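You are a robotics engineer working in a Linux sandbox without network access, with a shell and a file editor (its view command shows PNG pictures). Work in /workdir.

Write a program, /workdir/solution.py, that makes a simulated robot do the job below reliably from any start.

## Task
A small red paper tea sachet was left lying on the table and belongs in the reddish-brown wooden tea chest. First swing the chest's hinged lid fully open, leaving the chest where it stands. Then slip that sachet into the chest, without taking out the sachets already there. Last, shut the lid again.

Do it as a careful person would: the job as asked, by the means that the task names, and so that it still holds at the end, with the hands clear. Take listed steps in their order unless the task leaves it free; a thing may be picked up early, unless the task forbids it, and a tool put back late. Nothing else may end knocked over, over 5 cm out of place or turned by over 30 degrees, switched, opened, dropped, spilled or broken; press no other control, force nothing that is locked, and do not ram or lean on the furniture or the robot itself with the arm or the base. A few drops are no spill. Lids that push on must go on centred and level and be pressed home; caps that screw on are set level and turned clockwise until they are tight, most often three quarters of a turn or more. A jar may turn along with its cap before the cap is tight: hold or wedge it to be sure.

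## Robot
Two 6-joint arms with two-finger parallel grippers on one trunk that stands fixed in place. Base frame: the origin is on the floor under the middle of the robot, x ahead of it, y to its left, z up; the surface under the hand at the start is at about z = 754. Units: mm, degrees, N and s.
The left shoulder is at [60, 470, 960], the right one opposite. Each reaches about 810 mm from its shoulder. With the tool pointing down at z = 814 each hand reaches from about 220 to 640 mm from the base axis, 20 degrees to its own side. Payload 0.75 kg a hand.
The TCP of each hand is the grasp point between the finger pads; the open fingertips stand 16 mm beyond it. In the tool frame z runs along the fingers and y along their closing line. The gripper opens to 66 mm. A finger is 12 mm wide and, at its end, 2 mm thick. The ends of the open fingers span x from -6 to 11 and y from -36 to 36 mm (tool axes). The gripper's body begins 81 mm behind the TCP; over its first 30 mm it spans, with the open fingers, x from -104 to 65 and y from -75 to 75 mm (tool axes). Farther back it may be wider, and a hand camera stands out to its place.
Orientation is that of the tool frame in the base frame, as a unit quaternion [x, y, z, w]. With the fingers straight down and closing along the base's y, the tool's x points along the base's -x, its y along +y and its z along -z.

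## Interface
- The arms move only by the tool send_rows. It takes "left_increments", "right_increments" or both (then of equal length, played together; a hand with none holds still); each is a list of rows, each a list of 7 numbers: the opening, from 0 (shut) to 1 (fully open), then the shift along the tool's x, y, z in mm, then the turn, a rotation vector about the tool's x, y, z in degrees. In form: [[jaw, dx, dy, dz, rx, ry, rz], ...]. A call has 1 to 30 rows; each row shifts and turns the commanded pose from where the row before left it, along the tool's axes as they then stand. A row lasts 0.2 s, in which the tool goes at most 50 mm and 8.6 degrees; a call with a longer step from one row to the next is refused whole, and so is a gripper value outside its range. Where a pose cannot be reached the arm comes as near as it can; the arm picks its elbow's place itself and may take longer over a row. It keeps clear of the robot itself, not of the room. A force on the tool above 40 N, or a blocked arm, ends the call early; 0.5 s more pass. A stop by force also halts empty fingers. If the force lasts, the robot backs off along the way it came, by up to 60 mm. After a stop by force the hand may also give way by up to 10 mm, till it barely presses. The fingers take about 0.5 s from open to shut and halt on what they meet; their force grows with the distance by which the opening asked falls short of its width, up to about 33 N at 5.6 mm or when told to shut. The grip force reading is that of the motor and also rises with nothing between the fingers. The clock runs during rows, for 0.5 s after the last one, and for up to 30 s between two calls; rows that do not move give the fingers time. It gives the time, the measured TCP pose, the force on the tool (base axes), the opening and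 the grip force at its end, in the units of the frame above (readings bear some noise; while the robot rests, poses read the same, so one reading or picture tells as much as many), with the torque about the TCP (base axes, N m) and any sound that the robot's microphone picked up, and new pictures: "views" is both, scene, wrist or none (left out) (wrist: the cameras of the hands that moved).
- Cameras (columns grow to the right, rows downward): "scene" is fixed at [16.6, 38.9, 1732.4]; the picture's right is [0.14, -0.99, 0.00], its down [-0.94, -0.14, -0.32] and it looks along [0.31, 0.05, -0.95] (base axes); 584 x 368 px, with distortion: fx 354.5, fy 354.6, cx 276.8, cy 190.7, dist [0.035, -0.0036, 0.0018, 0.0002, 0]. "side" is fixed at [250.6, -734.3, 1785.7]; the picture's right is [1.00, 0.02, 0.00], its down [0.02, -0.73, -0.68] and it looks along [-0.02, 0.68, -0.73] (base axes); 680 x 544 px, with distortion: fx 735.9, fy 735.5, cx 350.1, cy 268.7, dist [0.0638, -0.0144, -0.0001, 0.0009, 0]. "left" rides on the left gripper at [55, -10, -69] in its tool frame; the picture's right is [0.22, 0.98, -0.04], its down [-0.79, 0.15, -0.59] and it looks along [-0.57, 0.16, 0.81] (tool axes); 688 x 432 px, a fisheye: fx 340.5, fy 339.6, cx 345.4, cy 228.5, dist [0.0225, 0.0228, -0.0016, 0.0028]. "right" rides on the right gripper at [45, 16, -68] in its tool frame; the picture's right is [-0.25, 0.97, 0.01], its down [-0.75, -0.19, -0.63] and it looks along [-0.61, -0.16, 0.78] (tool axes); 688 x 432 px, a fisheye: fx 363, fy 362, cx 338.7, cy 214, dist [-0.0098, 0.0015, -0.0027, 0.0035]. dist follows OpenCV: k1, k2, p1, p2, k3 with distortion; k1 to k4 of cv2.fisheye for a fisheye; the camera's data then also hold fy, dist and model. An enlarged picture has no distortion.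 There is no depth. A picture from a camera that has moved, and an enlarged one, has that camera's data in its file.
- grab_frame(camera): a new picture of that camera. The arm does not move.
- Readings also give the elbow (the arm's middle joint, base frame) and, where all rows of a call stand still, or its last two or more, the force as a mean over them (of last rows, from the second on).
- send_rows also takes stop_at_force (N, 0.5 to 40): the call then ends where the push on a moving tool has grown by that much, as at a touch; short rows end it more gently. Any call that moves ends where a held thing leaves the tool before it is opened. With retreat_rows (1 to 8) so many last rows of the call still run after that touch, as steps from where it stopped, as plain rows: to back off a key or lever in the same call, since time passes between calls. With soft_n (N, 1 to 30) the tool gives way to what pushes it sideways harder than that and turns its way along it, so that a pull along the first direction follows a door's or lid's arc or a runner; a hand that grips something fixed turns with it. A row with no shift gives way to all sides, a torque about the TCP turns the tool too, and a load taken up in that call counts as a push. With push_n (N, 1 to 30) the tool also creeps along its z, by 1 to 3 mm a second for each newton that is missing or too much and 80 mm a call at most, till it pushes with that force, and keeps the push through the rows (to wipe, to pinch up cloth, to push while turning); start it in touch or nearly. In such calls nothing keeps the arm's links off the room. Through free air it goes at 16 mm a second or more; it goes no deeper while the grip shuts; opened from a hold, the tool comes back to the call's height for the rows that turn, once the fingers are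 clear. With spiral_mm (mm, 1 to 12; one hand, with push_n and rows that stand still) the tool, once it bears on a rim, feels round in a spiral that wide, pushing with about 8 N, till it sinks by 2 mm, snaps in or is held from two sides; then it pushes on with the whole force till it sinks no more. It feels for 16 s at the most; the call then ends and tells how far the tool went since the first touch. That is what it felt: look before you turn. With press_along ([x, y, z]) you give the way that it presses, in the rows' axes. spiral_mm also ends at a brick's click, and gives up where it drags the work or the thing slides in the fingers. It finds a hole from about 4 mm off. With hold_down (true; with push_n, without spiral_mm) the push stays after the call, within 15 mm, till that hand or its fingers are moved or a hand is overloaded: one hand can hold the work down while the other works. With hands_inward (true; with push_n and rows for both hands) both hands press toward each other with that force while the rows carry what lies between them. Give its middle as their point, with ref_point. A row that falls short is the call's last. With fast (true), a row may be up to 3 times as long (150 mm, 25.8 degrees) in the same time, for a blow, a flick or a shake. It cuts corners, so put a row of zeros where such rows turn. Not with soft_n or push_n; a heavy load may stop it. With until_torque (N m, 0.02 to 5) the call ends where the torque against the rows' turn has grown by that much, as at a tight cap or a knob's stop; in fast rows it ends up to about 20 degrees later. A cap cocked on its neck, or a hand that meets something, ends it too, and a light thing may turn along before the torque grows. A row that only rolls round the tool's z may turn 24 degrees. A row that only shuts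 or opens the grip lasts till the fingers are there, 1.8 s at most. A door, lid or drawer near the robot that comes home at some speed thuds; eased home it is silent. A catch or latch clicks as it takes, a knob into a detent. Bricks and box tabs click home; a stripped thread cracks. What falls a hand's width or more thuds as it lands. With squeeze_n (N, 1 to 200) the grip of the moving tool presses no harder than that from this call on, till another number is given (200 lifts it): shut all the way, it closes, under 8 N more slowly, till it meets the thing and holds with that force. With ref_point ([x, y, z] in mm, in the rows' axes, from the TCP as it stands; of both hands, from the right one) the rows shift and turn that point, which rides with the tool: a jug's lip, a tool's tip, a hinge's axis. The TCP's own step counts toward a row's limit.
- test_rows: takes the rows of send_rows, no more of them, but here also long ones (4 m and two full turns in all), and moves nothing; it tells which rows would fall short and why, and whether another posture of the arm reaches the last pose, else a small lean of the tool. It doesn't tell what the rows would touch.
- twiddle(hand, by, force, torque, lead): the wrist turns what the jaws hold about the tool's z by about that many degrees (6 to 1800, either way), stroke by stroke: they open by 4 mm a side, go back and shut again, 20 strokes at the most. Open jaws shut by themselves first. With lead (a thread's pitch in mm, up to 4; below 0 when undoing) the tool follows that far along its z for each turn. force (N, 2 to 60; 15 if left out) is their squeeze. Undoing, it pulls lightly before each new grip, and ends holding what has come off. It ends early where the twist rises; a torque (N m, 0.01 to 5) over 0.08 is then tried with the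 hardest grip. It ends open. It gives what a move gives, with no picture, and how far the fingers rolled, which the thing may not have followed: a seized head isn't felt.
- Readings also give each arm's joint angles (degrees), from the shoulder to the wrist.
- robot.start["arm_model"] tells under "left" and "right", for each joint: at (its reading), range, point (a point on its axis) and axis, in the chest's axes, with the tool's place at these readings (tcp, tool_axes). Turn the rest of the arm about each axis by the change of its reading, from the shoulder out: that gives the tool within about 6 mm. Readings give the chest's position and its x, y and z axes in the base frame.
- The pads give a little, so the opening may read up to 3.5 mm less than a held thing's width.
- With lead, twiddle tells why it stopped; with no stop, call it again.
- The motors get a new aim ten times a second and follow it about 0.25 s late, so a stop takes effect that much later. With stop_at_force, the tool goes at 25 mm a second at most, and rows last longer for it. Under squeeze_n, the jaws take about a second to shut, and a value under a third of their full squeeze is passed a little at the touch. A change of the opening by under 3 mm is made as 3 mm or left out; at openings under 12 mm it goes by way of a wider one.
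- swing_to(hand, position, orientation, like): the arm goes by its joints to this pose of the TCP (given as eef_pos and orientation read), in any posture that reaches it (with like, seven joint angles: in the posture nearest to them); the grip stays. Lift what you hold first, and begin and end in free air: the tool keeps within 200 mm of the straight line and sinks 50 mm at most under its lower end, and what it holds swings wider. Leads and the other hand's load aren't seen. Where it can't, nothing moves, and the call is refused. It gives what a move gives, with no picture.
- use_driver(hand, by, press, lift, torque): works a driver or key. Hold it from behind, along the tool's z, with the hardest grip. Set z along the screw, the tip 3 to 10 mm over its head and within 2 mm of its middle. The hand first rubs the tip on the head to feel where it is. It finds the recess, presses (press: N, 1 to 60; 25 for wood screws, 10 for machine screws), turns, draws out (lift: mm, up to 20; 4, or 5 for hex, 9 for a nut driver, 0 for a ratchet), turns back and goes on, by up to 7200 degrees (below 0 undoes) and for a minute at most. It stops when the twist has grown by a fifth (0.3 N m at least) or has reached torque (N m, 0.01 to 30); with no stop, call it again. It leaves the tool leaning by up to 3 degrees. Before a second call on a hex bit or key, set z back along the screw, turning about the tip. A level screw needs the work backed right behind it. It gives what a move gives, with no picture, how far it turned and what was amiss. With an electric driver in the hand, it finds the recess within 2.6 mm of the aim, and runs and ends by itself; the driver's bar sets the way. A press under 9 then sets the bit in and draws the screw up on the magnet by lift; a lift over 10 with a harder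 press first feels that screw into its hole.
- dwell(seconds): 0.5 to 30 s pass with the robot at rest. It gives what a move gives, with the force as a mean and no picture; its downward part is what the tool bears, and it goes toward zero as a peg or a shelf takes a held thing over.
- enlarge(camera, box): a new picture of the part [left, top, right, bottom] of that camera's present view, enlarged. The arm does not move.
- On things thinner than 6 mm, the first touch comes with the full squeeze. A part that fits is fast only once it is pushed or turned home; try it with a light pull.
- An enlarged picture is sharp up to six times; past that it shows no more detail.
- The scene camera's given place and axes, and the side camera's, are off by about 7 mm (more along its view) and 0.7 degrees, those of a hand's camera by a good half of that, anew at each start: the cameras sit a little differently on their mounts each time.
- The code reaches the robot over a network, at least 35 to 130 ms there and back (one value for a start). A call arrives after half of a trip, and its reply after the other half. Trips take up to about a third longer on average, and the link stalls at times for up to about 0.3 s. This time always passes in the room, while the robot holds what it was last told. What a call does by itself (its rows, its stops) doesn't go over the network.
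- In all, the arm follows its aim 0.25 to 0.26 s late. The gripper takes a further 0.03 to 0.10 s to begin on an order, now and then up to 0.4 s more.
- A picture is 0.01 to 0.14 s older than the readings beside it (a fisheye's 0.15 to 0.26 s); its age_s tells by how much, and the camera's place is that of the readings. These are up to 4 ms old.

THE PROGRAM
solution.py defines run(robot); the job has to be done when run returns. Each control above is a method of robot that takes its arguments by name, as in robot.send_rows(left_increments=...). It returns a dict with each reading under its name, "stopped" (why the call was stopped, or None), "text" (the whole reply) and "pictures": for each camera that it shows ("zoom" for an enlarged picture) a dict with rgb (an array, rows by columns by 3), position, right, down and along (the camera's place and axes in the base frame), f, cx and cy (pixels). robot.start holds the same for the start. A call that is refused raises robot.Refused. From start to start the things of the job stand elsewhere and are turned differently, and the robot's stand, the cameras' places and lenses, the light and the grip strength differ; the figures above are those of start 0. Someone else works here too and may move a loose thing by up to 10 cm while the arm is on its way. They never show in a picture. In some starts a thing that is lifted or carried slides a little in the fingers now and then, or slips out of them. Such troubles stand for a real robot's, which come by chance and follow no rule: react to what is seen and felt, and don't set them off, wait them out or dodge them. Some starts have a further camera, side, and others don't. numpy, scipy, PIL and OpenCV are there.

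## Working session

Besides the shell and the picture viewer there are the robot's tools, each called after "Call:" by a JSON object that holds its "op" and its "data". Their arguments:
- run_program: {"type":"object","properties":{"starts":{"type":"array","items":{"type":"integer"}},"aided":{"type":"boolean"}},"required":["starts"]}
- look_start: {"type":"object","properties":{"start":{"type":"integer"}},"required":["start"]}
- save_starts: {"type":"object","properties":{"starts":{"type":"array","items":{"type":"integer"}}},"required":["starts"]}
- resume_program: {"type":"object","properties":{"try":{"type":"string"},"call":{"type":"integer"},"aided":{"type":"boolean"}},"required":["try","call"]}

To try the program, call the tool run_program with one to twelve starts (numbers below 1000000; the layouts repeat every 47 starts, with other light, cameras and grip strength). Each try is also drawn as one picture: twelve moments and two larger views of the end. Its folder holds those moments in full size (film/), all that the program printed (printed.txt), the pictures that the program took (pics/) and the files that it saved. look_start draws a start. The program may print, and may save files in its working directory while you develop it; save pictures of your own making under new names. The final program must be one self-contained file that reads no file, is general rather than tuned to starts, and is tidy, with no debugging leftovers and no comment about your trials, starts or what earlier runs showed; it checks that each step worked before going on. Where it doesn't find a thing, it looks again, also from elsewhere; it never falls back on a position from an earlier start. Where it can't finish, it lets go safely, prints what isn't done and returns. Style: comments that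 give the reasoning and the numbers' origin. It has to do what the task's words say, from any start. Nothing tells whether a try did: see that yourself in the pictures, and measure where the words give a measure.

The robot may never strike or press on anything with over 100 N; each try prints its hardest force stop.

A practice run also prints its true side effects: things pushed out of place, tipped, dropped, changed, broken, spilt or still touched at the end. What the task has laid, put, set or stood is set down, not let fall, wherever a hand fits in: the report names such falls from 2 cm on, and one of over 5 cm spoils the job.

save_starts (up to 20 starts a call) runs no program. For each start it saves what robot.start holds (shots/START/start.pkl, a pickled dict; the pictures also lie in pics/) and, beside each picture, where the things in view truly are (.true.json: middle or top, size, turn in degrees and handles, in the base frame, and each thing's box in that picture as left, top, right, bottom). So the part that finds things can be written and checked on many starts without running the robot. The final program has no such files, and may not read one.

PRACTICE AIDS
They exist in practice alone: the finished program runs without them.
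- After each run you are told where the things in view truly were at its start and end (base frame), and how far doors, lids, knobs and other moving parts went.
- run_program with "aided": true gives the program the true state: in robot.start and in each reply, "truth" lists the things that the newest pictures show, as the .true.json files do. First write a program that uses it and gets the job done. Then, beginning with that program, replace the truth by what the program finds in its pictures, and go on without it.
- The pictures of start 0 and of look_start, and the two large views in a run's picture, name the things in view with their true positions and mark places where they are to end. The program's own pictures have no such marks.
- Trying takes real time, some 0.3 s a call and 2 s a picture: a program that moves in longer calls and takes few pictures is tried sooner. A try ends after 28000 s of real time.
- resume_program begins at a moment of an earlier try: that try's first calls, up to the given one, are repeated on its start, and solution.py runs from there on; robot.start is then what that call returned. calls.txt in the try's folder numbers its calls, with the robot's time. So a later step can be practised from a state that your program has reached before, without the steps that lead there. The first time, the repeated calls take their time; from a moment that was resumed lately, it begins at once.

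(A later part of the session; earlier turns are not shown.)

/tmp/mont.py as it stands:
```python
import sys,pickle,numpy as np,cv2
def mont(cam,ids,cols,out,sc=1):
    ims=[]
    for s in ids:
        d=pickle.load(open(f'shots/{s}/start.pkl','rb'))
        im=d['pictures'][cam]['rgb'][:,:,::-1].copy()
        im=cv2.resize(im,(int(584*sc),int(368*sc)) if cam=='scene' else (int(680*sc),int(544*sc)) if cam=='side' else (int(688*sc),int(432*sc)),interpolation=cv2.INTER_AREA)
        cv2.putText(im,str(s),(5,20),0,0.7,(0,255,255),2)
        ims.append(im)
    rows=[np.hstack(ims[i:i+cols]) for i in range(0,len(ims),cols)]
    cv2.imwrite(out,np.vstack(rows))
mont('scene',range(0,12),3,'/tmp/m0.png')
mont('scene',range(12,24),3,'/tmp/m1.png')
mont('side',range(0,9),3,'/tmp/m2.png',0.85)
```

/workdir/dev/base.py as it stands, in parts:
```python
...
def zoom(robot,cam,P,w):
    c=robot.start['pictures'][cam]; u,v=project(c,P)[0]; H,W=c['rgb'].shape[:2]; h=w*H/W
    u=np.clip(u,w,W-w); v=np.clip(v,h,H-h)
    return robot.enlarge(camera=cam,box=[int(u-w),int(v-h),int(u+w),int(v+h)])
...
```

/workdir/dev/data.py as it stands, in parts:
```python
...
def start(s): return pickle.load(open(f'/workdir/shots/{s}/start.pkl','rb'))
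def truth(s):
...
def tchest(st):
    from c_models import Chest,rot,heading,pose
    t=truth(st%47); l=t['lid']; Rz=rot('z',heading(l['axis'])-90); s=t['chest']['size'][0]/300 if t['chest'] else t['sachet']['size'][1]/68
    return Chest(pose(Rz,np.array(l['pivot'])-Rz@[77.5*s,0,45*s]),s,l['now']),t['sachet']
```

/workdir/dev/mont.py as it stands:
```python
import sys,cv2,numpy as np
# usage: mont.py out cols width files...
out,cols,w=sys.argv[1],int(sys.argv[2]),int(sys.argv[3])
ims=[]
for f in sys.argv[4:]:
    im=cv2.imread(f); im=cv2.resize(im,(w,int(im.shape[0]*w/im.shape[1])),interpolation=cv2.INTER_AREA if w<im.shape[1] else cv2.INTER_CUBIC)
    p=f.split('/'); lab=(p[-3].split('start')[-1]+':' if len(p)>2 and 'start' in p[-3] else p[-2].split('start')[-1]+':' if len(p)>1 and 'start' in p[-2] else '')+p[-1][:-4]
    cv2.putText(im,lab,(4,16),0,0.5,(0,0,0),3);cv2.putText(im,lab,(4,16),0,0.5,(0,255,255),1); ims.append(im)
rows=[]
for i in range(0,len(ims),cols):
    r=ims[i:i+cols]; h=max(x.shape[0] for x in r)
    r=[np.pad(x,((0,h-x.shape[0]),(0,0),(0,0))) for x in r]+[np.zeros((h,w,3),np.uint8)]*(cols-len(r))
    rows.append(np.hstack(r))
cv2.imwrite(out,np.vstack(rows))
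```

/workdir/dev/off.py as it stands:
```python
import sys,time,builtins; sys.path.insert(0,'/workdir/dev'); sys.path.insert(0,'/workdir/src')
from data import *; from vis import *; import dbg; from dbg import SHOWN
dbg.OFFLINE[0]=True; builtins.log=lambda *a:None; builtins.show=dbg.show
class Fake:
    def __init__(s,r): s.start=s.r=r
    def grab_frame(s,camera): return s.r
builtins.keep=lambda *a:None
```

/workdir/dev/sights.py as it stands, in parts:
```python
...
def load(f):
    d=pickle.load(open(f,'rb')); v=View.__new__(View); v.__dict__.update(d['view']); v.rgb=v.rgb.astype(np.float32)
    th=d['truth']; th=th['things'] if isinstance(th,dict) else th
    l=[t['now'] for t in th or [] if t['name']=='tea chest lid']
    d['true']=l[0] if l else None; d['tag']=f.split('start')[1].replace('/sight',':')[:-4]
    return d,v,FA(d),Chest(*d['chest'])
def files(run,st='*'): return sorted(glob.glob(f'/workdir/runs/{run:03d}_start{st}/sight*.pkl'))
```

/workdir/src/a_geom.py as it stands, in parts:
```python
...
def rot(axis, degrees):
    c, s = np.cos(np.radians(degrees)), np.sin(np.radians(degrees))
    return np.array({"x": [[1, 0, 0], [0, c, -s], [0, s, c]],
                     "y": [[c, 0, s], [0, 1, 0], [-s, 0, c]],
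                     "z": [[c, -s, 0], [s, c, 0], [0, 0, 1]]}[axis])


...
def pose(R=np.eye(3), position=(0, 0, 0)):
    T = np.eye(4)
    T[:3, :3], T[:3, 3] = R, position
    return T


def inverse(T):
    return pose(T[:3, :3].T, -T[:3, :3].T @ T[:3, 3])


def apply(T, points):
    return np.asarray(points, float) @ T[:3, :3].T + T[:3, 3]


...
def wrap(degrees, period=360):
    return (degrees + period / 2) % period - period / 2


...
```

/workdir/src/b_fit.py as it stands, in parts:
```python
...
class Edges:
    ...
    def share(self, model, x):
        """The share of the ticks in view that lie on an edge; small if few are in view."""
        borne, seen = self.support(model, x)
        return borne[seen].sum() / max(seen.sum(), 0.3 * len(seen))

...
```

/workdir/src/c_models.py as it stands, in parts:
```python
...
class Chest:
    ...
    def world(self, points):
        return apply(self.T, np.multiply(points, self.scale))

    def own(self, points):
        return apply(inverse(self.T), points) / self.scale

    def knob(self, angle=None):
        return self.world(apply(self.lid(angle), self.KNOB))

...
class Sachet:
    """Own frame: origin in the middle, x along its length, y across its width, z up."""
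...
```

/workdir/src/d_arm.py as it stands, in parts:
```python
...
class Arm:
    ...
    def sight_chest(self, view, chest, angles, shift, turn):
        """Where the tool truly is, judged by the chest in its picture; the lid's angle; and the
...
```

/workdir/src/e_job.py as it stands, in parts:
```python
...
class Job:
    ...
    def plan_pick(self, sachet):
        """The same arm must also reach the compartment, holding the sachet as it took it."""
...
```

```bash
cd /workdir && dev/lg 18 "^ held|^ let go|TRUTH|^ survey|^ knob miss|^plan hold|SETBACK" 150 | grep -v "^ *$" | sed 's/ sachet \[.*//' | awk '/^==/{p=($2=="start42"||$2=="start23")} p' | cut -c1-150
```

```text
== start23
 survey 0.0 [-9.9 -3.3 5.3] T [0. 0. 0. 0.] lid -0.0
 knob miss [-1. 0.3 -0.9] T [0. 0. 0. 0.] lid -0.0
 survey 45.82 [-7.8 -4.3 7.4] T [0. 1. 0. 0.] lid 45.8
plan hold_chest right 20.02 (-45, 12, 70, 55)
plan hold_chest right 18.29 (-45, 12, 70, 55)
 held T [0. 1. 0. 0.] lid 45.8
 survey 75.41 [-8.4 -3. 7.6] T [0. 1. 0. 0.] lid 76.0
 survey 92.0 [-9. -3.7 8. ] T [1. 1. 0. 0.] lid 92.0
 let go T [ 0. -1. 0. 0.] lid 92.0
 survey 92.0 [-8.1 -2.2 7.7] T [ 0. -1. 0. 0.] lid 92.0
 survey 91.91 [-14. -5.2 5.9] T [-1. 0. 0. -0.6] lid 92.0
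plan hold_chest right 18.51 (-45, 12, 70, 55)
plan hold_chest right 18.53 (-45, 12, 70, 55)
 held T [ 0. 1. 0. -0.6] lid 92.0
SETBACK the hand camera does not show the chest where it was
 survey 86.82 [-12.1 -4.5 6.7] T [ -4. -10. 0. -0.6] lid 92.0
plan hold_chest right 20.18 (-45, 12, 70, 55)
plan hold_chest right 20.17 (-45, 12, 70, 55)
 held T [ -4. -10. 0. -0.6] lid 92.0
 knob miss [-1.7 4.3 -2.5] T [ -4. -10. 0. -0.6] lid 92.0
 survey 44.52 [-10.1 -5.1 8.3] T [ -2. -11. 0. -1.2] lid 44.4
 let go T [ -2. -11. 0. -1.2] lid 44.4
 survey 0.0 [-10.7 -3.9 6.6] T [ -2. -11. 0. -1.2] lid -0.0
== start42
 survey 0.04 [-14.5 -13.5 -2.1] T [0. 0. 0. 0.] lid -0.0
 knob miss [-0.4 1. -1.2] T [0. 0. 0. 0.] lid -0.0
 survey 45.29 [-21.6 -10.7 -0.7] T [8. 4. 0. 1.2] lid 45.1
plan hold_chest right 20.28 (-45, 12, 70, 55)
plan hold_chest right 13.87 (-45, 12, 70, 55)
 held T [9. 5. 0. 1.8] lid 45.1
 survey 73.33 [-21.6 -10.9 -1.3] T [9. 5. 0. 1.8] lid 73.6
 survey 91.8 [-21.2 -9.6 -1.3] T [9. 5. 0. 1.8] lid 92.0
 let go T [8. 4. 0. 1.2] lid 92.0
 survey 91.98 [-20.6 -9.6 -0.8] T [8. 4. 0. 1.2] lid 92.0
 survey 87.73 [-15.2 -12.5 2.1] T [5. 1. 0. 0.6] lid 92.0
plan hold_chest right 24.14 (-45, 12, 70, 55)
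plan hold_chest right 21.4 (-45, 12, 80, 55)
 held T [5. 1. 0. 0.6] lid 92.0
SETBACK the hand camera does not show the chest where it was
 survey 91.69 [-11.4 -12.2 2.5] T [ 0. -9. 0. 0.6] lid 91.5
plan hold_chest right 20.46 (-45, 12, 70, 55)
plan hold_chest right 18.54 (-45, 12, 80, 55)
 held T [ 0. -9. 0. 0.6] lid 91.5
SETBACK the hand camera does not show the chest where it was
 survey 0.0 [-22.9 -12.8 -2.9] T [ -3. -20. 0. 0.] lid 91.9
 survey 0.0 [-18.7 -22.4 20.8] T [ -3. -20. 0. 0.] lid 91.9
```

```bash
cd /workdir && ls runs/018_start42 | head -80 | tr '\n' ' '; cat runs/018_start42/printed.txt
```

```text
calls.txt film film.png fit01_chest.jpg fit02_chest.jpg fit03_chest.jpg fit04_chest.jpg fit05_chest.jpg fit06_chest.jpg fit07_chest.jpg fit08_chest.jpg fit09_chest.jpg fit10_sachet.jpg fit11_sachet.jpg fit12_sachet.jpg fit13_sachet.jpg fit14_sachet.jpg fit15_sachet.jpg fit16_chest.jpg fit17_sachet.jpg fit18_chest.jpg fit19_sachet.jpg fit20_chest.jpg fit21_chest.jpg fit22_chest.jpg fit23_chest.jpg fit24_chest.jpg fit25_chest.jpg fit26_chest.jpg fit27_chest.jpg fit28_chest.jpg fit29_chest.jpg fit30_chest.jpg fit31_chest.jpg log.txt pics printed.txt sight01.pkl sight02.pkl sight03.pkl sight04.pkl sight05.pkl sight06.pkl sight07.pkl sight08.pkl sight09.pkl sight10.pkl sight11.pkl sight12.pkl sight13.pkl sight14.pkl sight15.pkl sight16.pkl sight17.pkl sight18.pkl sight19.pkl sight20.pkl sight21.pkl sight22.pkl sight23.pkl solution.py Setback while trying to shut the lid: the hand camera does not show the chest where it was
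Setback while trying to shut the lid: the hand camera does not show the chest where it was
Done: the sachet is in the chest and the lid is shut.
```

```bash
cd /workdir && for s in 23 39 42 7 33; do echo == $s; grep -E "sight chest|fit[0-9]+\]|SETBACK|plan turn" runs/018_start$s/log.txt | tr '\n' ' ' | sed 's/plan turn_by_knob/\nPLAN/g' | grep PLAN | tail -n +2 | sed 's/  */ /g' | cut -c1-300; done
```

```text
== 23
PLAN left 28.5 (0, 75) [fit25] sight chest [1.8 4.5 2. ] [-2. -0.1 -0.3] angle 90.86 share 0.53 [fit26] sight chest [5.1 0.8 1.5] [ 0.6 -2.1 0.1] angle 92.1 share 0.49 SETBACK the hand camera does not show the chest where it was [fit27] sight chest [ 0. -3.7 -1.2] [ 2.3 0.9 -0. ] angle 86.82 share 0
PLAN left 29.2 (0, 75) [fit30] sight chest [1.8 7.2 1.2] [-1.9 -0.6 0.1] angle 91.45 share 0.54 [fit31] sight chest [ 1.6 -1.9 0.2] [-0.1 -0.3 -0.3] angle 91.47 share 0.53 [fit32] sight chest [-1.3 -6. 0.2] [ 1.8 2.2 -0.3] angle 44.52 share 0.78 [fit33] sight chest [-0.6 1.2 -1.7] [ 0.1 -0.5 0.1] an
== 39
PLAN left 19.59 (0, 75) [fit25] sight chest [ 3.4 6.8 -1.4] [-0.8 -0.8 0.7] angle 91.01 share 0.55 [fit26] sight chest [5.9 0.8 1.9] [ 0.5 -1.4 0. ] angle 90.79 share 0.56 [fit27] sight chest [-3.8 -0.8 -1.2] [-1.4 1.3 -0.5] angle 90.26 share 0.47 SETBACK the hand camera does not show the chest wher
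PLAN left 21.46 (0, 75) [fit31] sight chest [-1.1 5.2 0.3] [-1.2 0.1 0.5] angle 92.21 share 0.59 [fit32] sight chest [0.4 0.7 0.6] [-0.5 0.1 -0.3] angle 91.66 share 0.52 [fit33] sight chest [ 3.2 -6. -0.1] [ 1.5 1.3 -0.3] angle 45.69 share 0.72 [fit34] sight chest [-0.5 0.1 -1.9] [-0.1 -0.7 0. ] ang
== 42
PLAN left 12.48 (0, 75) [fit23] sight chest [-7.8 8. 1.9] [ 0.1 1.5 -0.2] angle 92.58 share 0.58 [fit24] sight chest [ 3. 12.3 -2.9] [ 1.5 -1.5 0.6] angle 93.88 share 0.45 SETBACK the hand camera does not show the chest where it was [fit25] sight chest [11.5 -7.7 -1.5] [-0.3 0.3 0.3] angle 91.69 sha
PLAN left 13.76 (0, 75) [fit28] sight chest [-5.2 7.6 2.8] [-1.3 0.6 -0.9] angle 92.05 share 0.62 [fit29] sight chest [-1.9 7.6 -2.9] [-0.6 -0.2 -0.8] angle 93.42 share 0.37 SETBACK the hand camera does not show the chest where it was [fit30] sight chest [-6.3 -8.1 -8.2] [ 0.9 -5.1 0.8] angle -11.55
== 7
PLAN left 28.93 (0, 75) [fit30] sight chest [-5.8 -3.6 1.7] [ 2. 0.9 -0.6] angle 90.58 share 0.65 [fit31] sight chest [-0.4 -2.7 0.9] [-0.7 -0. -0. ] angle 90.61 share 0.66 [fit32] sight chest [10.7 5.7 -0.9] [-1.4 0.6 0.8] angle 45.89 share 0.79 [fit33] sight chest [-5.2 11.8 -1.5] [ 1.2 -0.5 2.5] 
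== 33
PLAN left 29.6 (0, 75) [fit24] sight chest [ 2. -0.3 4.3] [ 1.4 -0.5 0.4] angle 91.78 share 0.6 [fit25] sight chest [-0.2 -3.2 0.9] [-0.7 0.2 -0.6] angle 91.42 share 0.54 [fit26] sight chest [-0.3 -0.4 -0.8] [ 0.1 -0.2 0.4] angle 91.85 share 0.62 [fit27] sight chest [ 2.3 3.6 -3. ] [-0.9 1.9 -0. ] a
```

```bash
cd /workdir && python3 dev/mont.py /tmp/m.png 2 688 runs/018_start23/fit25_chest.jpg runs/018_start23/fit26_chest.jpg runs/018_start42/fit23_chest.jpg runs/018_start42/fit24_chest.jpg
```

```text
(no output)
```

View /tmp/m.png

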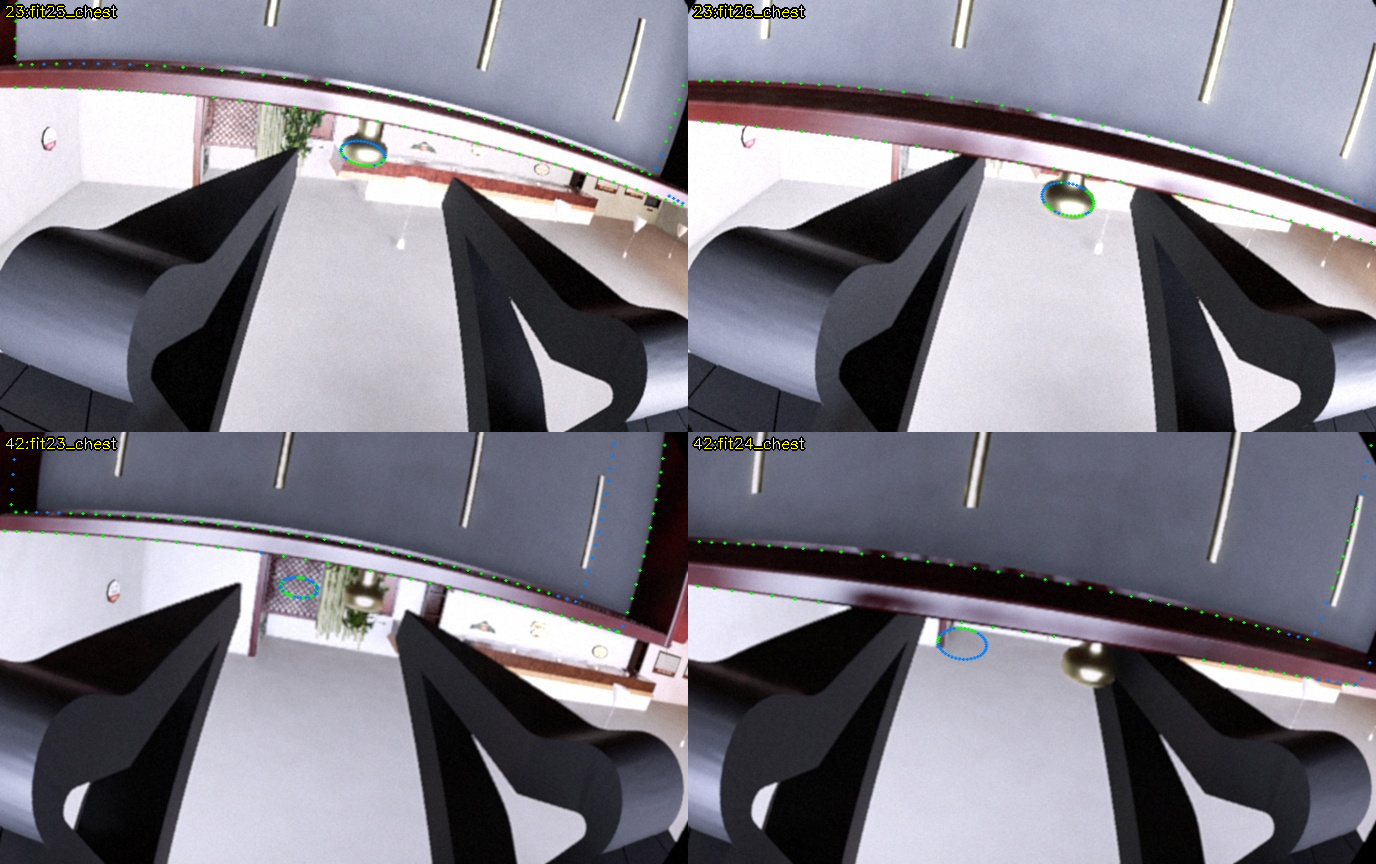

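```bash
cd /workdir && cat dev/sights.py dev/t_s2.py
```

```text
from off import *; import d_arm,c_models; from d_arm import *
class FA(Arm):
    def __init__(s,d): s.d=d; s.camera=d['camera']; s.held=d['held'] and Sachet(*d['held'])
    opening=property(lambda s:s.d['opening'])
    def tool(s): return s.d['tool']
def load(f):
    d=pickle.load(open(f,'rb')); v=View.__new__(View); v.__dict__.update(d['view']); v.rgb=v.rgb.astype(np.float32)
    th=d['truth']; th=th['things'] if isinstance(th,dict) else th
    l=[t['now'] for t in th or [] if t['name']=='tea chest lid']
    d['true']=l[0] if l else None; d['tag']=f.split('start')[1].replace('/sight',':')[:-4]
    return d,v,FA(d),Chest(*d['chest'])
def files(run,st='*'): return sorted(glob.glob(f'/workdir/runs/{run:03d}_start{st}/sight*.pkl'))
from sights import *
builtins.show=lambda *a:None
var=sys.argv[1]; C=Chest
if 'L' in var: C.LID_TICKS=np.concatenate([C.LID_TICKS]+frame_ticks(-149,-6,144,0))
if 'B' in var: C.BASE_TICKS=np.concatenate([C.BASE_TICKS]+frame_ticks(-71.5,71.5,144,45))
R={}
for f in sum([files(int(r)) for r in sys.argv[2:]],[]):
    d,v,a,c=load(f)
    if d['true'] is None or min(abs(np.array(d['angles'])-d['true']))>8: continue
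    an=d['angles'] if len(d['angles'])>1 else [d['true']]
    if len(an)>8: an=an[:2]+an[-2:]
    T,ang,sh=a.sight_chest(v,c,an,d['shift'],d['turn'])
    R.setdefault((d['where'],int(np.digitize(d['true'],[25,60,85]))),[]).append((ang-d['true'],sh,d['tag']))
for k,r in sorted(R.items()):
    e=np.array([x[0] for x in r]); s=np.array([x[1] for x in r])
    print(var,k,len(r),'mean %.1f rms %.1f'%(e.mean(),np.sqrt((e**2).mean())),'share %.2f min %.2f'%(s.mean(),s.min()),[(x[2],round(x[0])) for x in r if abs(x[0])>2.5][:6])
```

```bash
cd /workdir && sed -i 's/return borne\[seen\].sum() \/ max(seen.sum(), 0.3 \* len(seen))/return borne[seen].sum() \/ max(seen.sum(), 60)/' src/b_fit.py && cat > dev/t_s3.py <<'E'
from sights import *
import dbg
out=[]
for f in files(17)+files(18):
    d,v,a,c=load(f)
    if d['where']!='turn_by_knob' or (d['true'] or 0)<80: continue
    dbg.SHOWN.clear()
    T,ang,sh=a.sight_chest(v,c,[92],float(sys.argv[1]),float(sys.argv[2]))
    k=apply(inverse(T),c.knob(ang))
    print(d['tag'],T[:3,3]-d['tool'][:3,3],round(ang,1),round(sh,2),'knob in tool',k)
    im=dbg.SHOWN[-1][40:260].copy(); cv2.putText(im,d['tag'],(5,15),0,.5,(255,255,0)); out.append(cv2.resize(im,None,fx=.6,fy=.6,interpolation=cv2.INTER_AREA))
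while len(out)%4: out.append(0*out[0])
cv2.imwrite('/tmp/m.png',np.vstack([np.hstack(out[i:i+4]) for i in range(0,len(out),4)])[:,:,::-1])
E
cd dev && python3 t_s3.py 8 2
```

```text
0:17 [-10.6  -9.8   2.8] 92.5 0.76 knob in tool [ 3.9 15.3 41.8]
0:18 [ -9.8 -11.4  -0.5] 92.2 0.75 knob in tool [-0.8 13.4 15.6]
0:19 [-1.8 -0.4 -0.6] 92.5 0.77 knob in tool [4.  2.2 6.9]
23:15 [1.5 2.8 2.3] 89.0 0.75 knob in tool [ 5.7 -2.  20.9]
23:16 [6.  0.4 0.8] 92.9 0.76 knob in tool [3.6 1.4 5.6]
23:20 [2.6 7.4 1.1] 91.7 0.71 knob in tool [ 4.7 -5.8 25. ]
23:21 [ 2.3 -1.7  0.2] 91.7 0.8 knob in tool [2.3 4.3 2.9]
33:16 [ 2.  -0.2  4.6] 91.8 0.62 knob in tool [ 7.1  2.2 28.7]
33:17 [ 0.2 -3.2  0.4] 91.7 0.77 knob in tool [0.5 5.1 5. ]
33:18 [ 0.1 -0.4 -0.8] 91.9 0.74 knob in tool [ 4.7 -0.4  6.6]
39:15 [ 4.6  6.8 -1.4] 91.5 0.7 knob in tool [ 1.9 -5.9 24.9]
39:16 [ 2.9 -0.2  0.1] 91.1 0.76 knob in tool [2.2 1.8 2.5]
39:17 [-2.4 -0.8 -1.4] 90.8 0.69 knob in tool [2.1 0.1 6.3]
39:21 [0.4 6.  0.6] 91.8 0.68 knob in tool [ 0.8 -5.9 28.1]
39:22 [0.7 0.7 0.5] 91.8 0.72 knob in tool [ 2.2 -0.1  3.4]
42:15 [-2.8 -5.7  2.6] 91.4 0.67 knob in tool [ 0.5  9.1 32.3]
42:16 [-1.5  0.6 -2.2] 92.9 0.55 knob in tool [-3.4  0.1  8.4]
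42:20 [ -4.  -18.3   2.9] 92.0 0.71 knob in tool [ 1.8 20.3 36.5]
42:21 [-2.3  7.7 -1.9] 92.7 0.59 knob in tool [-1.8 -6.9  8.9]
7:16 [-4.3 -3.8  1.8] 91.3 0.68 knob in tool [ 0.8  6.7 37.3]
7:17 [ 1.3 -3.1  0.6] 91.4 0.77 knob in tool [1.6 3.5 5.4]
```

View /tmp/m.png

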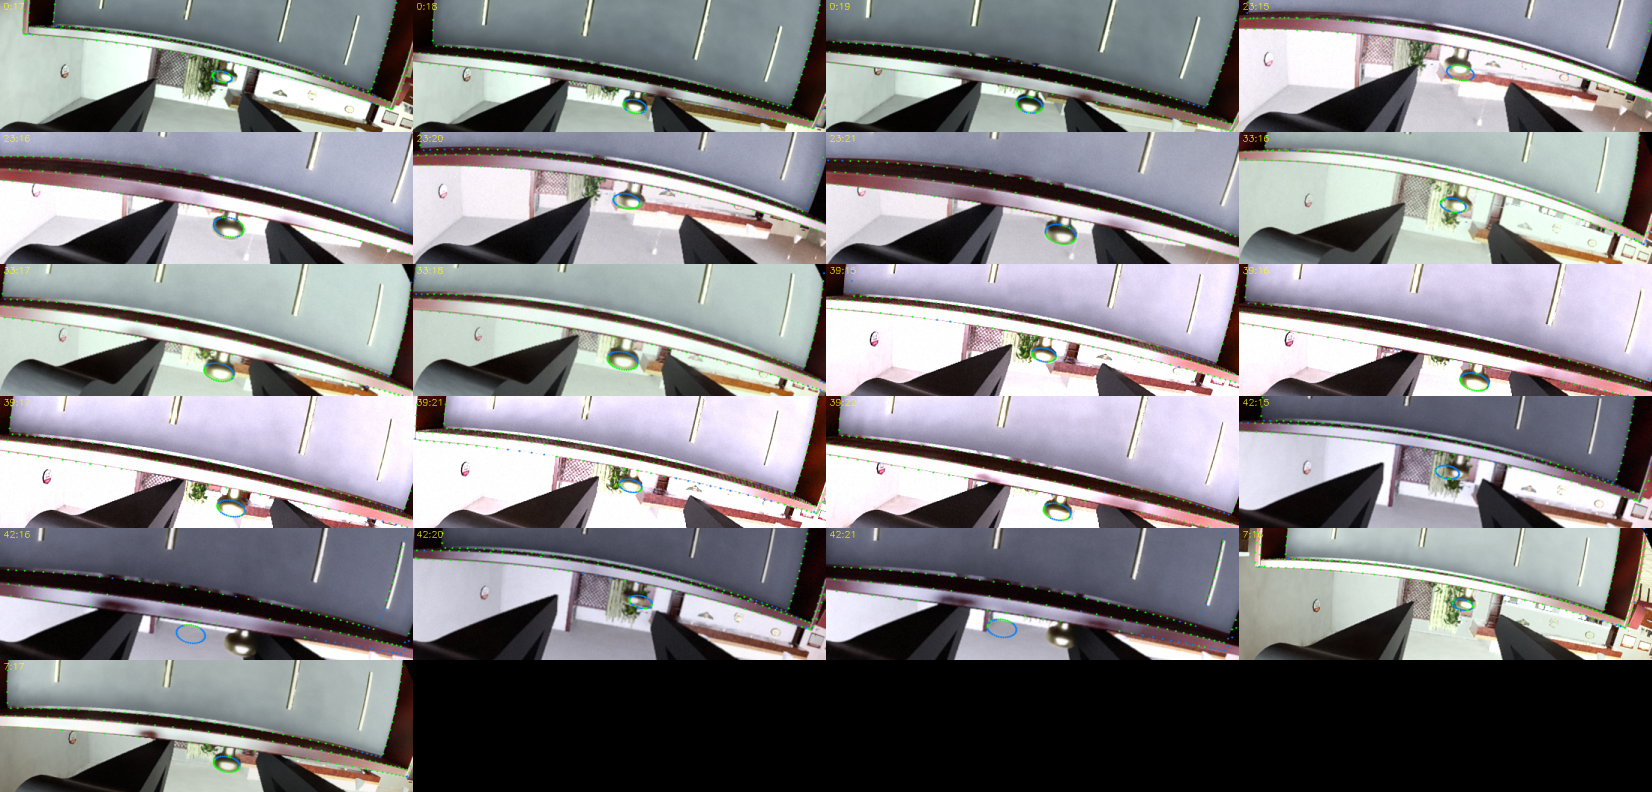

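```bash
cd /workdir && cat dev/t_plan.py dev/off.py dev/data.py | cut -c1-260
```

```text
from off import *; import e_job; from e_job import *
o=[]; builtins.log=lambda *a: a[0].startswith(('plan','  ways')) and o.append(' '.join(str(np.round(x).astype(int).tolist()) if not isinstance(x,str) else x[:6] for x in a[1:]).replace(', ',',')); builtins.tell=lambda j:0
def mv(self,*T,**k):
    at=self.tool()
    for t in T:
        for P in poses_between(at,t,15):
            e=self.ease(P,0)
            if e<-3 and abs(self.posture(P)[4])>2: bad.append((self.name[0],sys._getframe(1).f_code.co_name,round(e)))
        at=t
    self.T=T[-1]
def sw(self,T):
    e=self.ease(T,0)
    if e<-3: bad.append((self.name[0],'swing '+sys._getframe(2).f_code.co_name,round(e),tuple(self.posture(T).round().tolist())))
    self.T=T; self.parked=False
Arm.move=mv; Arm.swing=sw; Arm.grip=lambda *a,**k:None; Arm.tool=lambda s:s.T; Arm.look=lambda s:None
Job.locate_by_chest=Job.locate_by_sachet=Job.see_held=lambda *a,**k:None
sv=Job.survey
def survey(self,angles): self.chest.angle=list(angles)[0]; sv(self,angles)
Job.survey=survey
for st in map(int,sys.argv[1:]) if sys.argv[1:] else range(47):
    j=Job(Fake(start(st))); j.chest,ts=tchest(st); j.chest.T[2,3]=750; o.clear(); t0=time.time(); bad=[]; j.slot=-109
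    for a in j.arms: a.T=a.read()
    sa=Sachet(pose(rot('z',ts['yaw']+90),ts['centre'][:2]+[752.5]),j.chest.scale)
    j.park(); j.survey([j.chest.angle]); j.turn_by_knob(47); j.hold_chest(); j.push_open(); j.let_chest_go(); j.park(); n=len(o)
    room,arm,ch=j.plan_pick(sa)
    if room<6: j.slide_sachet(sa) or o.append('NOSLIDE')
    else: o.append(f'{arm.name} {room:.0f} {ch}'); j.pick(sa,arm,ch); j.place(arm)
    m=len(o); j.park(); j.survey([92]); j.hold_chest(); j.turn_by_knob(50); j.let_chest_go(); j.push_shut(); j.park()
    w={}
    for b in bad: w[b[:2]]=min(w.get(b[:2],(0,)),b[2:])
    print(st,*o[n:m],sep='|',end=' '); print(w or '',round(time.time()-t0))
import sys,time,builtins; sys.path.insert(0,'/workdir/dev'); sys.path.insert(0,'/workdir/src')
from data import *; from vis import *; import dbg; from dbg import SHOWN
dbg.OFFLINE[0]=True; builtins.log=lambda *a:None; builtins.show=dbg.show
class Fake:
    def __init__(s,r): s.start=s.r=r
    def grab_frame(s,camera): return s.r
builtins.keep=lambda *a:None
import json,pickle,glob,numpy as np,cv2
def start(s): return pickle.load(open(f'/workdir/shots/{s}/start.pkl','rb'))
def truth(s):
    th={}
    for ss in {s,s%47,s%47+47}:
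      for f in glob.glob(f'/workdir/shots/{ss}/pics/*.true.json'):
        for t in json.load(open(f))['things']:
            th[(t['name'],tuple(t.get('centre',t.get('top',[]))))]=t
    th=list(th.values())
    lid=[t for t in th if t['name']=='tea chest lid'][0]
    ch=([t for t in th if t['name']=='tea chest']+[None])[0]
    sa=[t for t in th if t['name']=='tea sachet' and t['tilt']==0][0]
    return dict(lid=lid,chest=ch,sachet=sa,all=th)
def pic(path):
    path=path[:-4] if path.endswith('.png') else path
    d=json.load(open(path+'.json'))
    for k in ('position','right','down','along','dist'):
        if k in d: d[k]=np.array(d[k],float)
    d['rgb']=cv2.imread(path+'.png')[:,:,::-1].copy()
    return d
def run(n,s): return pickle.load(open(f'/workdir/runs/{n:03d}_start{s}/data.pkl','rb'))
S8=[0,2,4,5,7,8,9,11,12,16,27,34]
def sheet(ims,cols,w,out='/tmp/m.png',labels=None):
    o=[]
    for i,im in enumerate(ims):
        im=cv2.resize(np.ascontiguousarray(im[:,:,::-1]),(w,int(im.shape[0]*w/im.shape[1])),interpolation=cv2.INTER_AREA if w<im.shape[1] else cv2.INTER_CUBIC)
        if labels is not None: cv2.putText(im,str(labels[i]),(4,16),0,0.5,(0,0,0),3);cv2.putText(im,str(labels[i]),(4,16),0,0.5,(0,255,255),1)
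        o.append(im)
    rows=[]
    for i in range(0,len(o),cols):
        r=o[i:i+cols]; h=max(x.shape[0] for x in r)
        rows.append(np.hstack([np.pad(x,((0,h-x.shape[0]),(0,0),(0,0))) for x in r]+[np.zeros((h,w,3),np.uint8)]*(cols-len(r))))
    cv2.imwrite(out,np.vstack(rows))
def wrist(r): return [(k,v) for k,v in r['pictures'].items() if k in('left','right')][0]
def tchest(st):
    from c_models import Chest,rot,heading,pose
    t=truth(st%47); l=t['lid']; Rz=rot('z',heading(l['axis'])-90); s=t['chest']['size'][0]/300 if t['chest'] else t['sachet']['size'][1]/68
    return Chest(pose(Rz,np.array(l['pivot'])-Rz@[77.5*s,0,45*s]),s,l['now']),t['sachet']
```

```bash
cd /workdir && python3 - <<'E'
import cv2,numpy as np,glob
o=[]
for s in (7,11,0,2,9,14,23,25,29,31,35,42):
    f=sorted(glob.glob(f'shots/{s}/pics/*scene.png'))[0]; im=cv2.imread(f)[60:260,120:440]; im=cv2.resize(im,None,fx=1.25,fy=1.25); cv2.putText(im,str(s),(5,20),0,.7,(0,255,255),2); o.append(im)
cv2.imwrite('/tmp/m.png',np.vstack([np.hstack(o[i:i+4]) for i in range(0,12,4)]))
E
```

```text
(no output)
```

View /tmp/m.png

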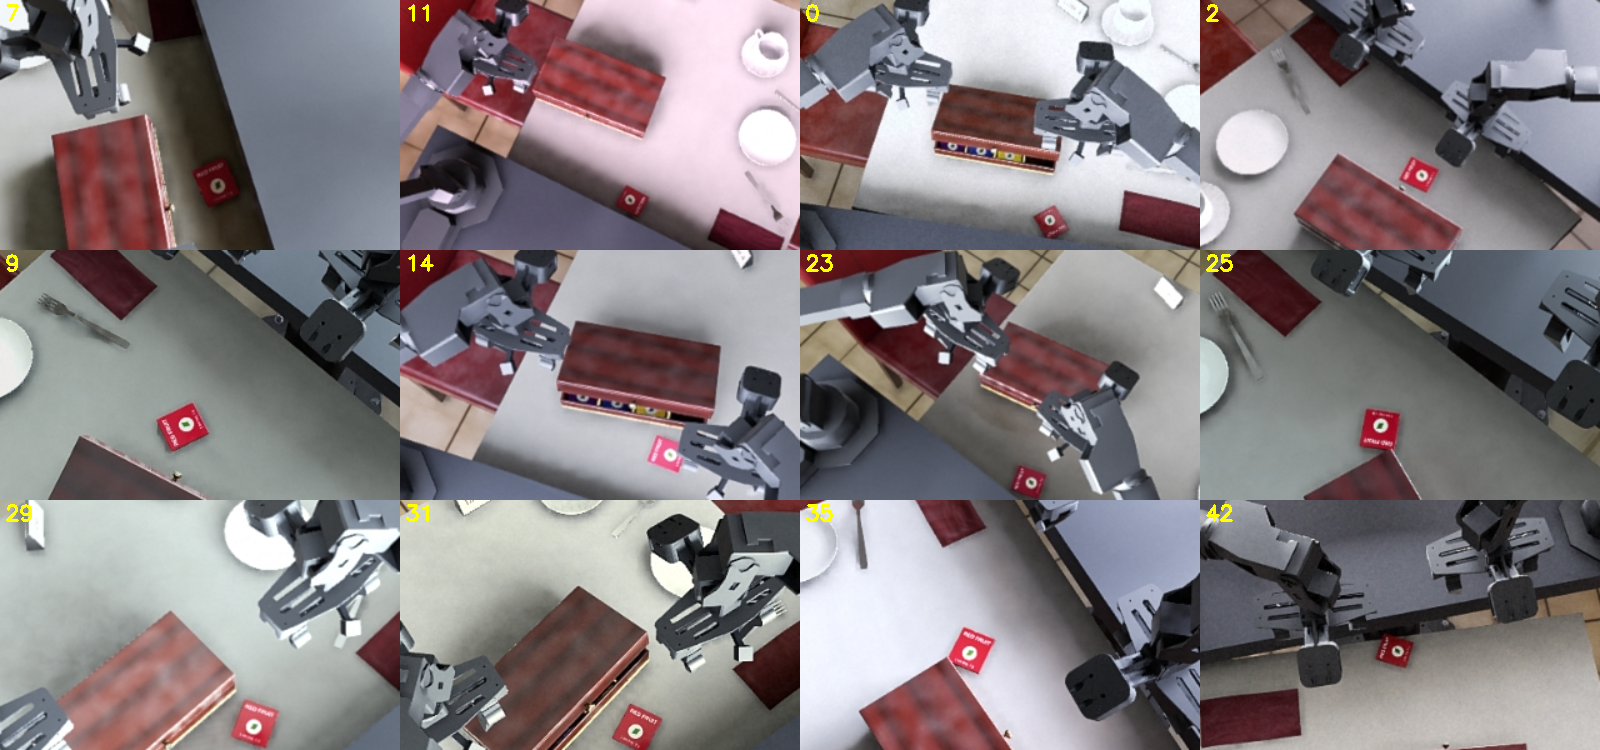

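```bash
cd /workdir/dev && cat > t_map.py <<'E'
from off import *; import e_job; from e_job import *
for st in map(int,sys.argv[1:]):
    j=Job(Fake(start(st))); j.chest,ts=tchest(st); j.chest.T[2,3]=750; j.slot=-109; j.chest.angle=92
    print(st,'chest',j.chest.T[:2,3],round(j.chest.yaw),'front corners',j.chest.world([(-77,150,0),(-77,-150,0)])[:,:2].ravel(),'sachet',ts['centre'][:2],wrap(ts['yaw']+90,180))
    ys=np.arange(300,-201,-25); print('    ',*['%4d'%y for y in ys])
    for x in range(400,199,-20):
        print('%4d'%x,*['%4s'%(lambda r:'%d%s'%(r[0],r[1].name[0]) if r[0]>-6 else '.')(j.plan_pick(Sachet(pose(rot('z',ts['yaw']+90),(x,y,752.5)),j.chest.scale))) for y in ys])
E
python3 t_map.py 7 > /tmp/a & python3 t_map.py 11 > /tmp/b; wait; cat /tmp/a /tmp/b
```

```text
7 chest [382.   22.3] -6 front corners [ 323.6  170.8  295.3 -111.7] sachet [224.0, 3.0] -82.0
      300  275  250  225  200  175  150  125  100   75   50   25    0  -25  -50  -75 -100 -125 -150 -175 -200
 400  15l  15l  15l  15l  14l  -1l    .    .    .    .    .    .    .    .    .    .    .    .   4r   5r  10r
 380  15l  15l  15l  15l  15l  -3l    .    .    .    .    .    .    .    .    .    .    .    .   8r  19r  27r
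 360  15l  15l  15l  15l  12l  -3l    .    .    .    .    .    .    .    .    .    .    .    .  10r  18r  25r
 340  15l  15l  15l  15l  15l   5l    .    .    .    .    .    .    .    .    .    .    .  -4r  11r  18r  22r
 320  15l  15l  15l  15l  15l   5l    .    .    .    .    .    .    .    .    .    .    .  -2r  13r  17r  19r
 300  15l  15l  15l  15l  14l   4l    .    .    .    .    .    .    .    .    .    .    .   0r  15r  25r  15r
 280  11l  11l  11l  11l   9l   4l    .    .    .    .    .    .    .    .    .    .    .   1r  15r  11r  11r
 260   1l   1l   1l   1l   0l  -2l  -4l  -4l  -4l  -4l  -5l    .    .    .    .    .    .   1r   1r   1r   1r
 240    .    .    .    .    .    .    .    .    .    .    .    .    .    .    .    .    .    .    .    .    .
 220    .    .    .    .    .    .    .    .    .    .    .    .    .    .    .    .    .    .    .    .    .
 200    .    .    .    .    .    .    .    .    .    .    .    .    .    .    .    .    .    .    .    .    .
11 chest [461.6 272.4] 5 front corners [367.  425.3 392.5 106.4] sachet [225.0, 56.0] 87.0
      300  275  250  225  200  175  150  125  100   75   50   25    0  -25  -50  -75 -100 -125 -150 -175 -200
 400    .    .    .    .    .    .    .    .   4l  15l  14l  15l  11l   8l   7l  -1l    .    .    .    .    .
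 380    .    .    .    .    .    .    .    .   4l  18l  13l  12l  14l   9l  10l   4l  -5l    .    .    .    .
 360    .    .    .    .    .    .    .    .   4l  17l  16l  12l  15l  12l  13l   8l   0l    .    .    .    .
 340    .    .    .    .    .    .    .    .   7l  16l  18l  14l  16l  11l  10l  11l   5l  -5l    .    .    .
 320  -4l  -3l  -3l  -2l   0l   0l   1l   3l  13l  17l  20l  16l  11l  14l  16l  13l   8l   0l    .    .    .
 300   6l   7l   9l  11l  12l  14l  16l  18l  20l  24l  22l  18l  14l  16l  11l  12l  10l   3l    .    .    .
 280  16l  16l  16l  16l  16l  16l  16l  16l  16l  16l  16l  16l  15l  17l  13l  14l   8l   6l  -3l    .    .
 260   1l   1l   1l   1l   1l   1l   1l   1l   1l   1l   1l   1l   1l   1l   1l   0l   1l   1l  -5l    .    .
 240    .    .    .    .    .    .    .    .    .    .    .    .    .    .    .    .    .    .    .    .    .
 220    .    .    .    .    .    .    .    .    .    .    .    .    .    .    .    .    .    .    .    .    .
 200    .    .    .    .    .    .    .    .    .    .    .    .    .    .    .    .    .    .    .    .    .
```

```bash
cd /workdir && python3 - <<'E'
import cv2,numpy as np,glob
o=[]
for r,s in ((18,7),(18,23),(18,33),(18,39),(18,42),(18,0),(17,8),(17,9)):
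    fs=sorted(glob.glob(f'runs/{r:03d}_start{s}/pics/*zoom.png'))
    im=cv2.imread(fs[-1]); im=cv2.resize(im,(400,330),interpolation=cv2.INTER_AREA); cv2.putText(im,str(s),(5,20),0,.7,(0,255,255),2); o.append(im)
cv2.imwrite('/tmp/m.png',np.vstack([np.hstack(o[i:i+4]) for i in range(0,8,4)]))
E
grep -h " slots" runs/01[78]*/log.txt | sed 's/np.float32//g'
cd dev; python3 - <<'E'
from off import *
import collections
R=collections.defaultdict(list)
for st in range(47):
    c,ts=tchest(st)
    for t in truth(st)['all']:
        if 'tea' in t['name'] and ('chest' in t['name'] or 'sachet' in t['name']): continue
        p=t.get('centre',t.get('top'))
        if p and p[2]>740: R[t['name']].append(np.r_[c.own(p)[:2]*c.scale,p[:2],t.get('size',[0,0,0])])
for k,v in R.items(): v=np.array(v); print(k,len(v),v.min(0).round(),v.max(0).round())
E
```

```text
 slots [(192.09375), (231.79492), (230.8125), (224.38574)]
 slots [(119.875), (254.84961), (254.91211), (252.70996)]
 slots [(190.65625), (238.76953), (229.375), (206.49219)]
 slots [(230.38379), (255.0), (254.99512), (254.95898)]
 slots [(187.84668), (254.84668), (250.64062), (253.19531)]
 slots [(108.33594), (254.84375), (254.91406), (254.94336)]
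 slots [(47.4375), (254.84375), (252.01367), (233.0664)]
 slots [(182.0), (254.68555), (254.20703), (199.88477)]
 slots [(28.0), (245.75), (237.64453), (220.30469)]
 slots [(47.277344), (239.51465), (232.89453), (132.09375)]
 slots [(86.02344), (254.64844), (254.91406), (254.14062)]
 slots [(25.09375), (238.1543), (238.71875), (215.67188)]
 slots [(37.1875), (252.55469), (247.9043), (233.54297)]
napkin 42 [-365. -565.  197. -394.    0.    0.    0.] [ -35. -314.  515. -228.    0.    0.    0.]
fork 37 [-261. -558.  309. -425.  185.   24.   13.] [  52. -294.  521. -169.  185.   24.   13.]
bread plate 13 [ -85. -600.  454. -353.  156.  148.   21.] [ 112. -348.  620. -180.  156.  148.   21.]
teaspoon 4 [  52. -590.  640. -337.  135.   28.    7.] [ 190. -549.  707. -286.  135.   28.    7.]
```

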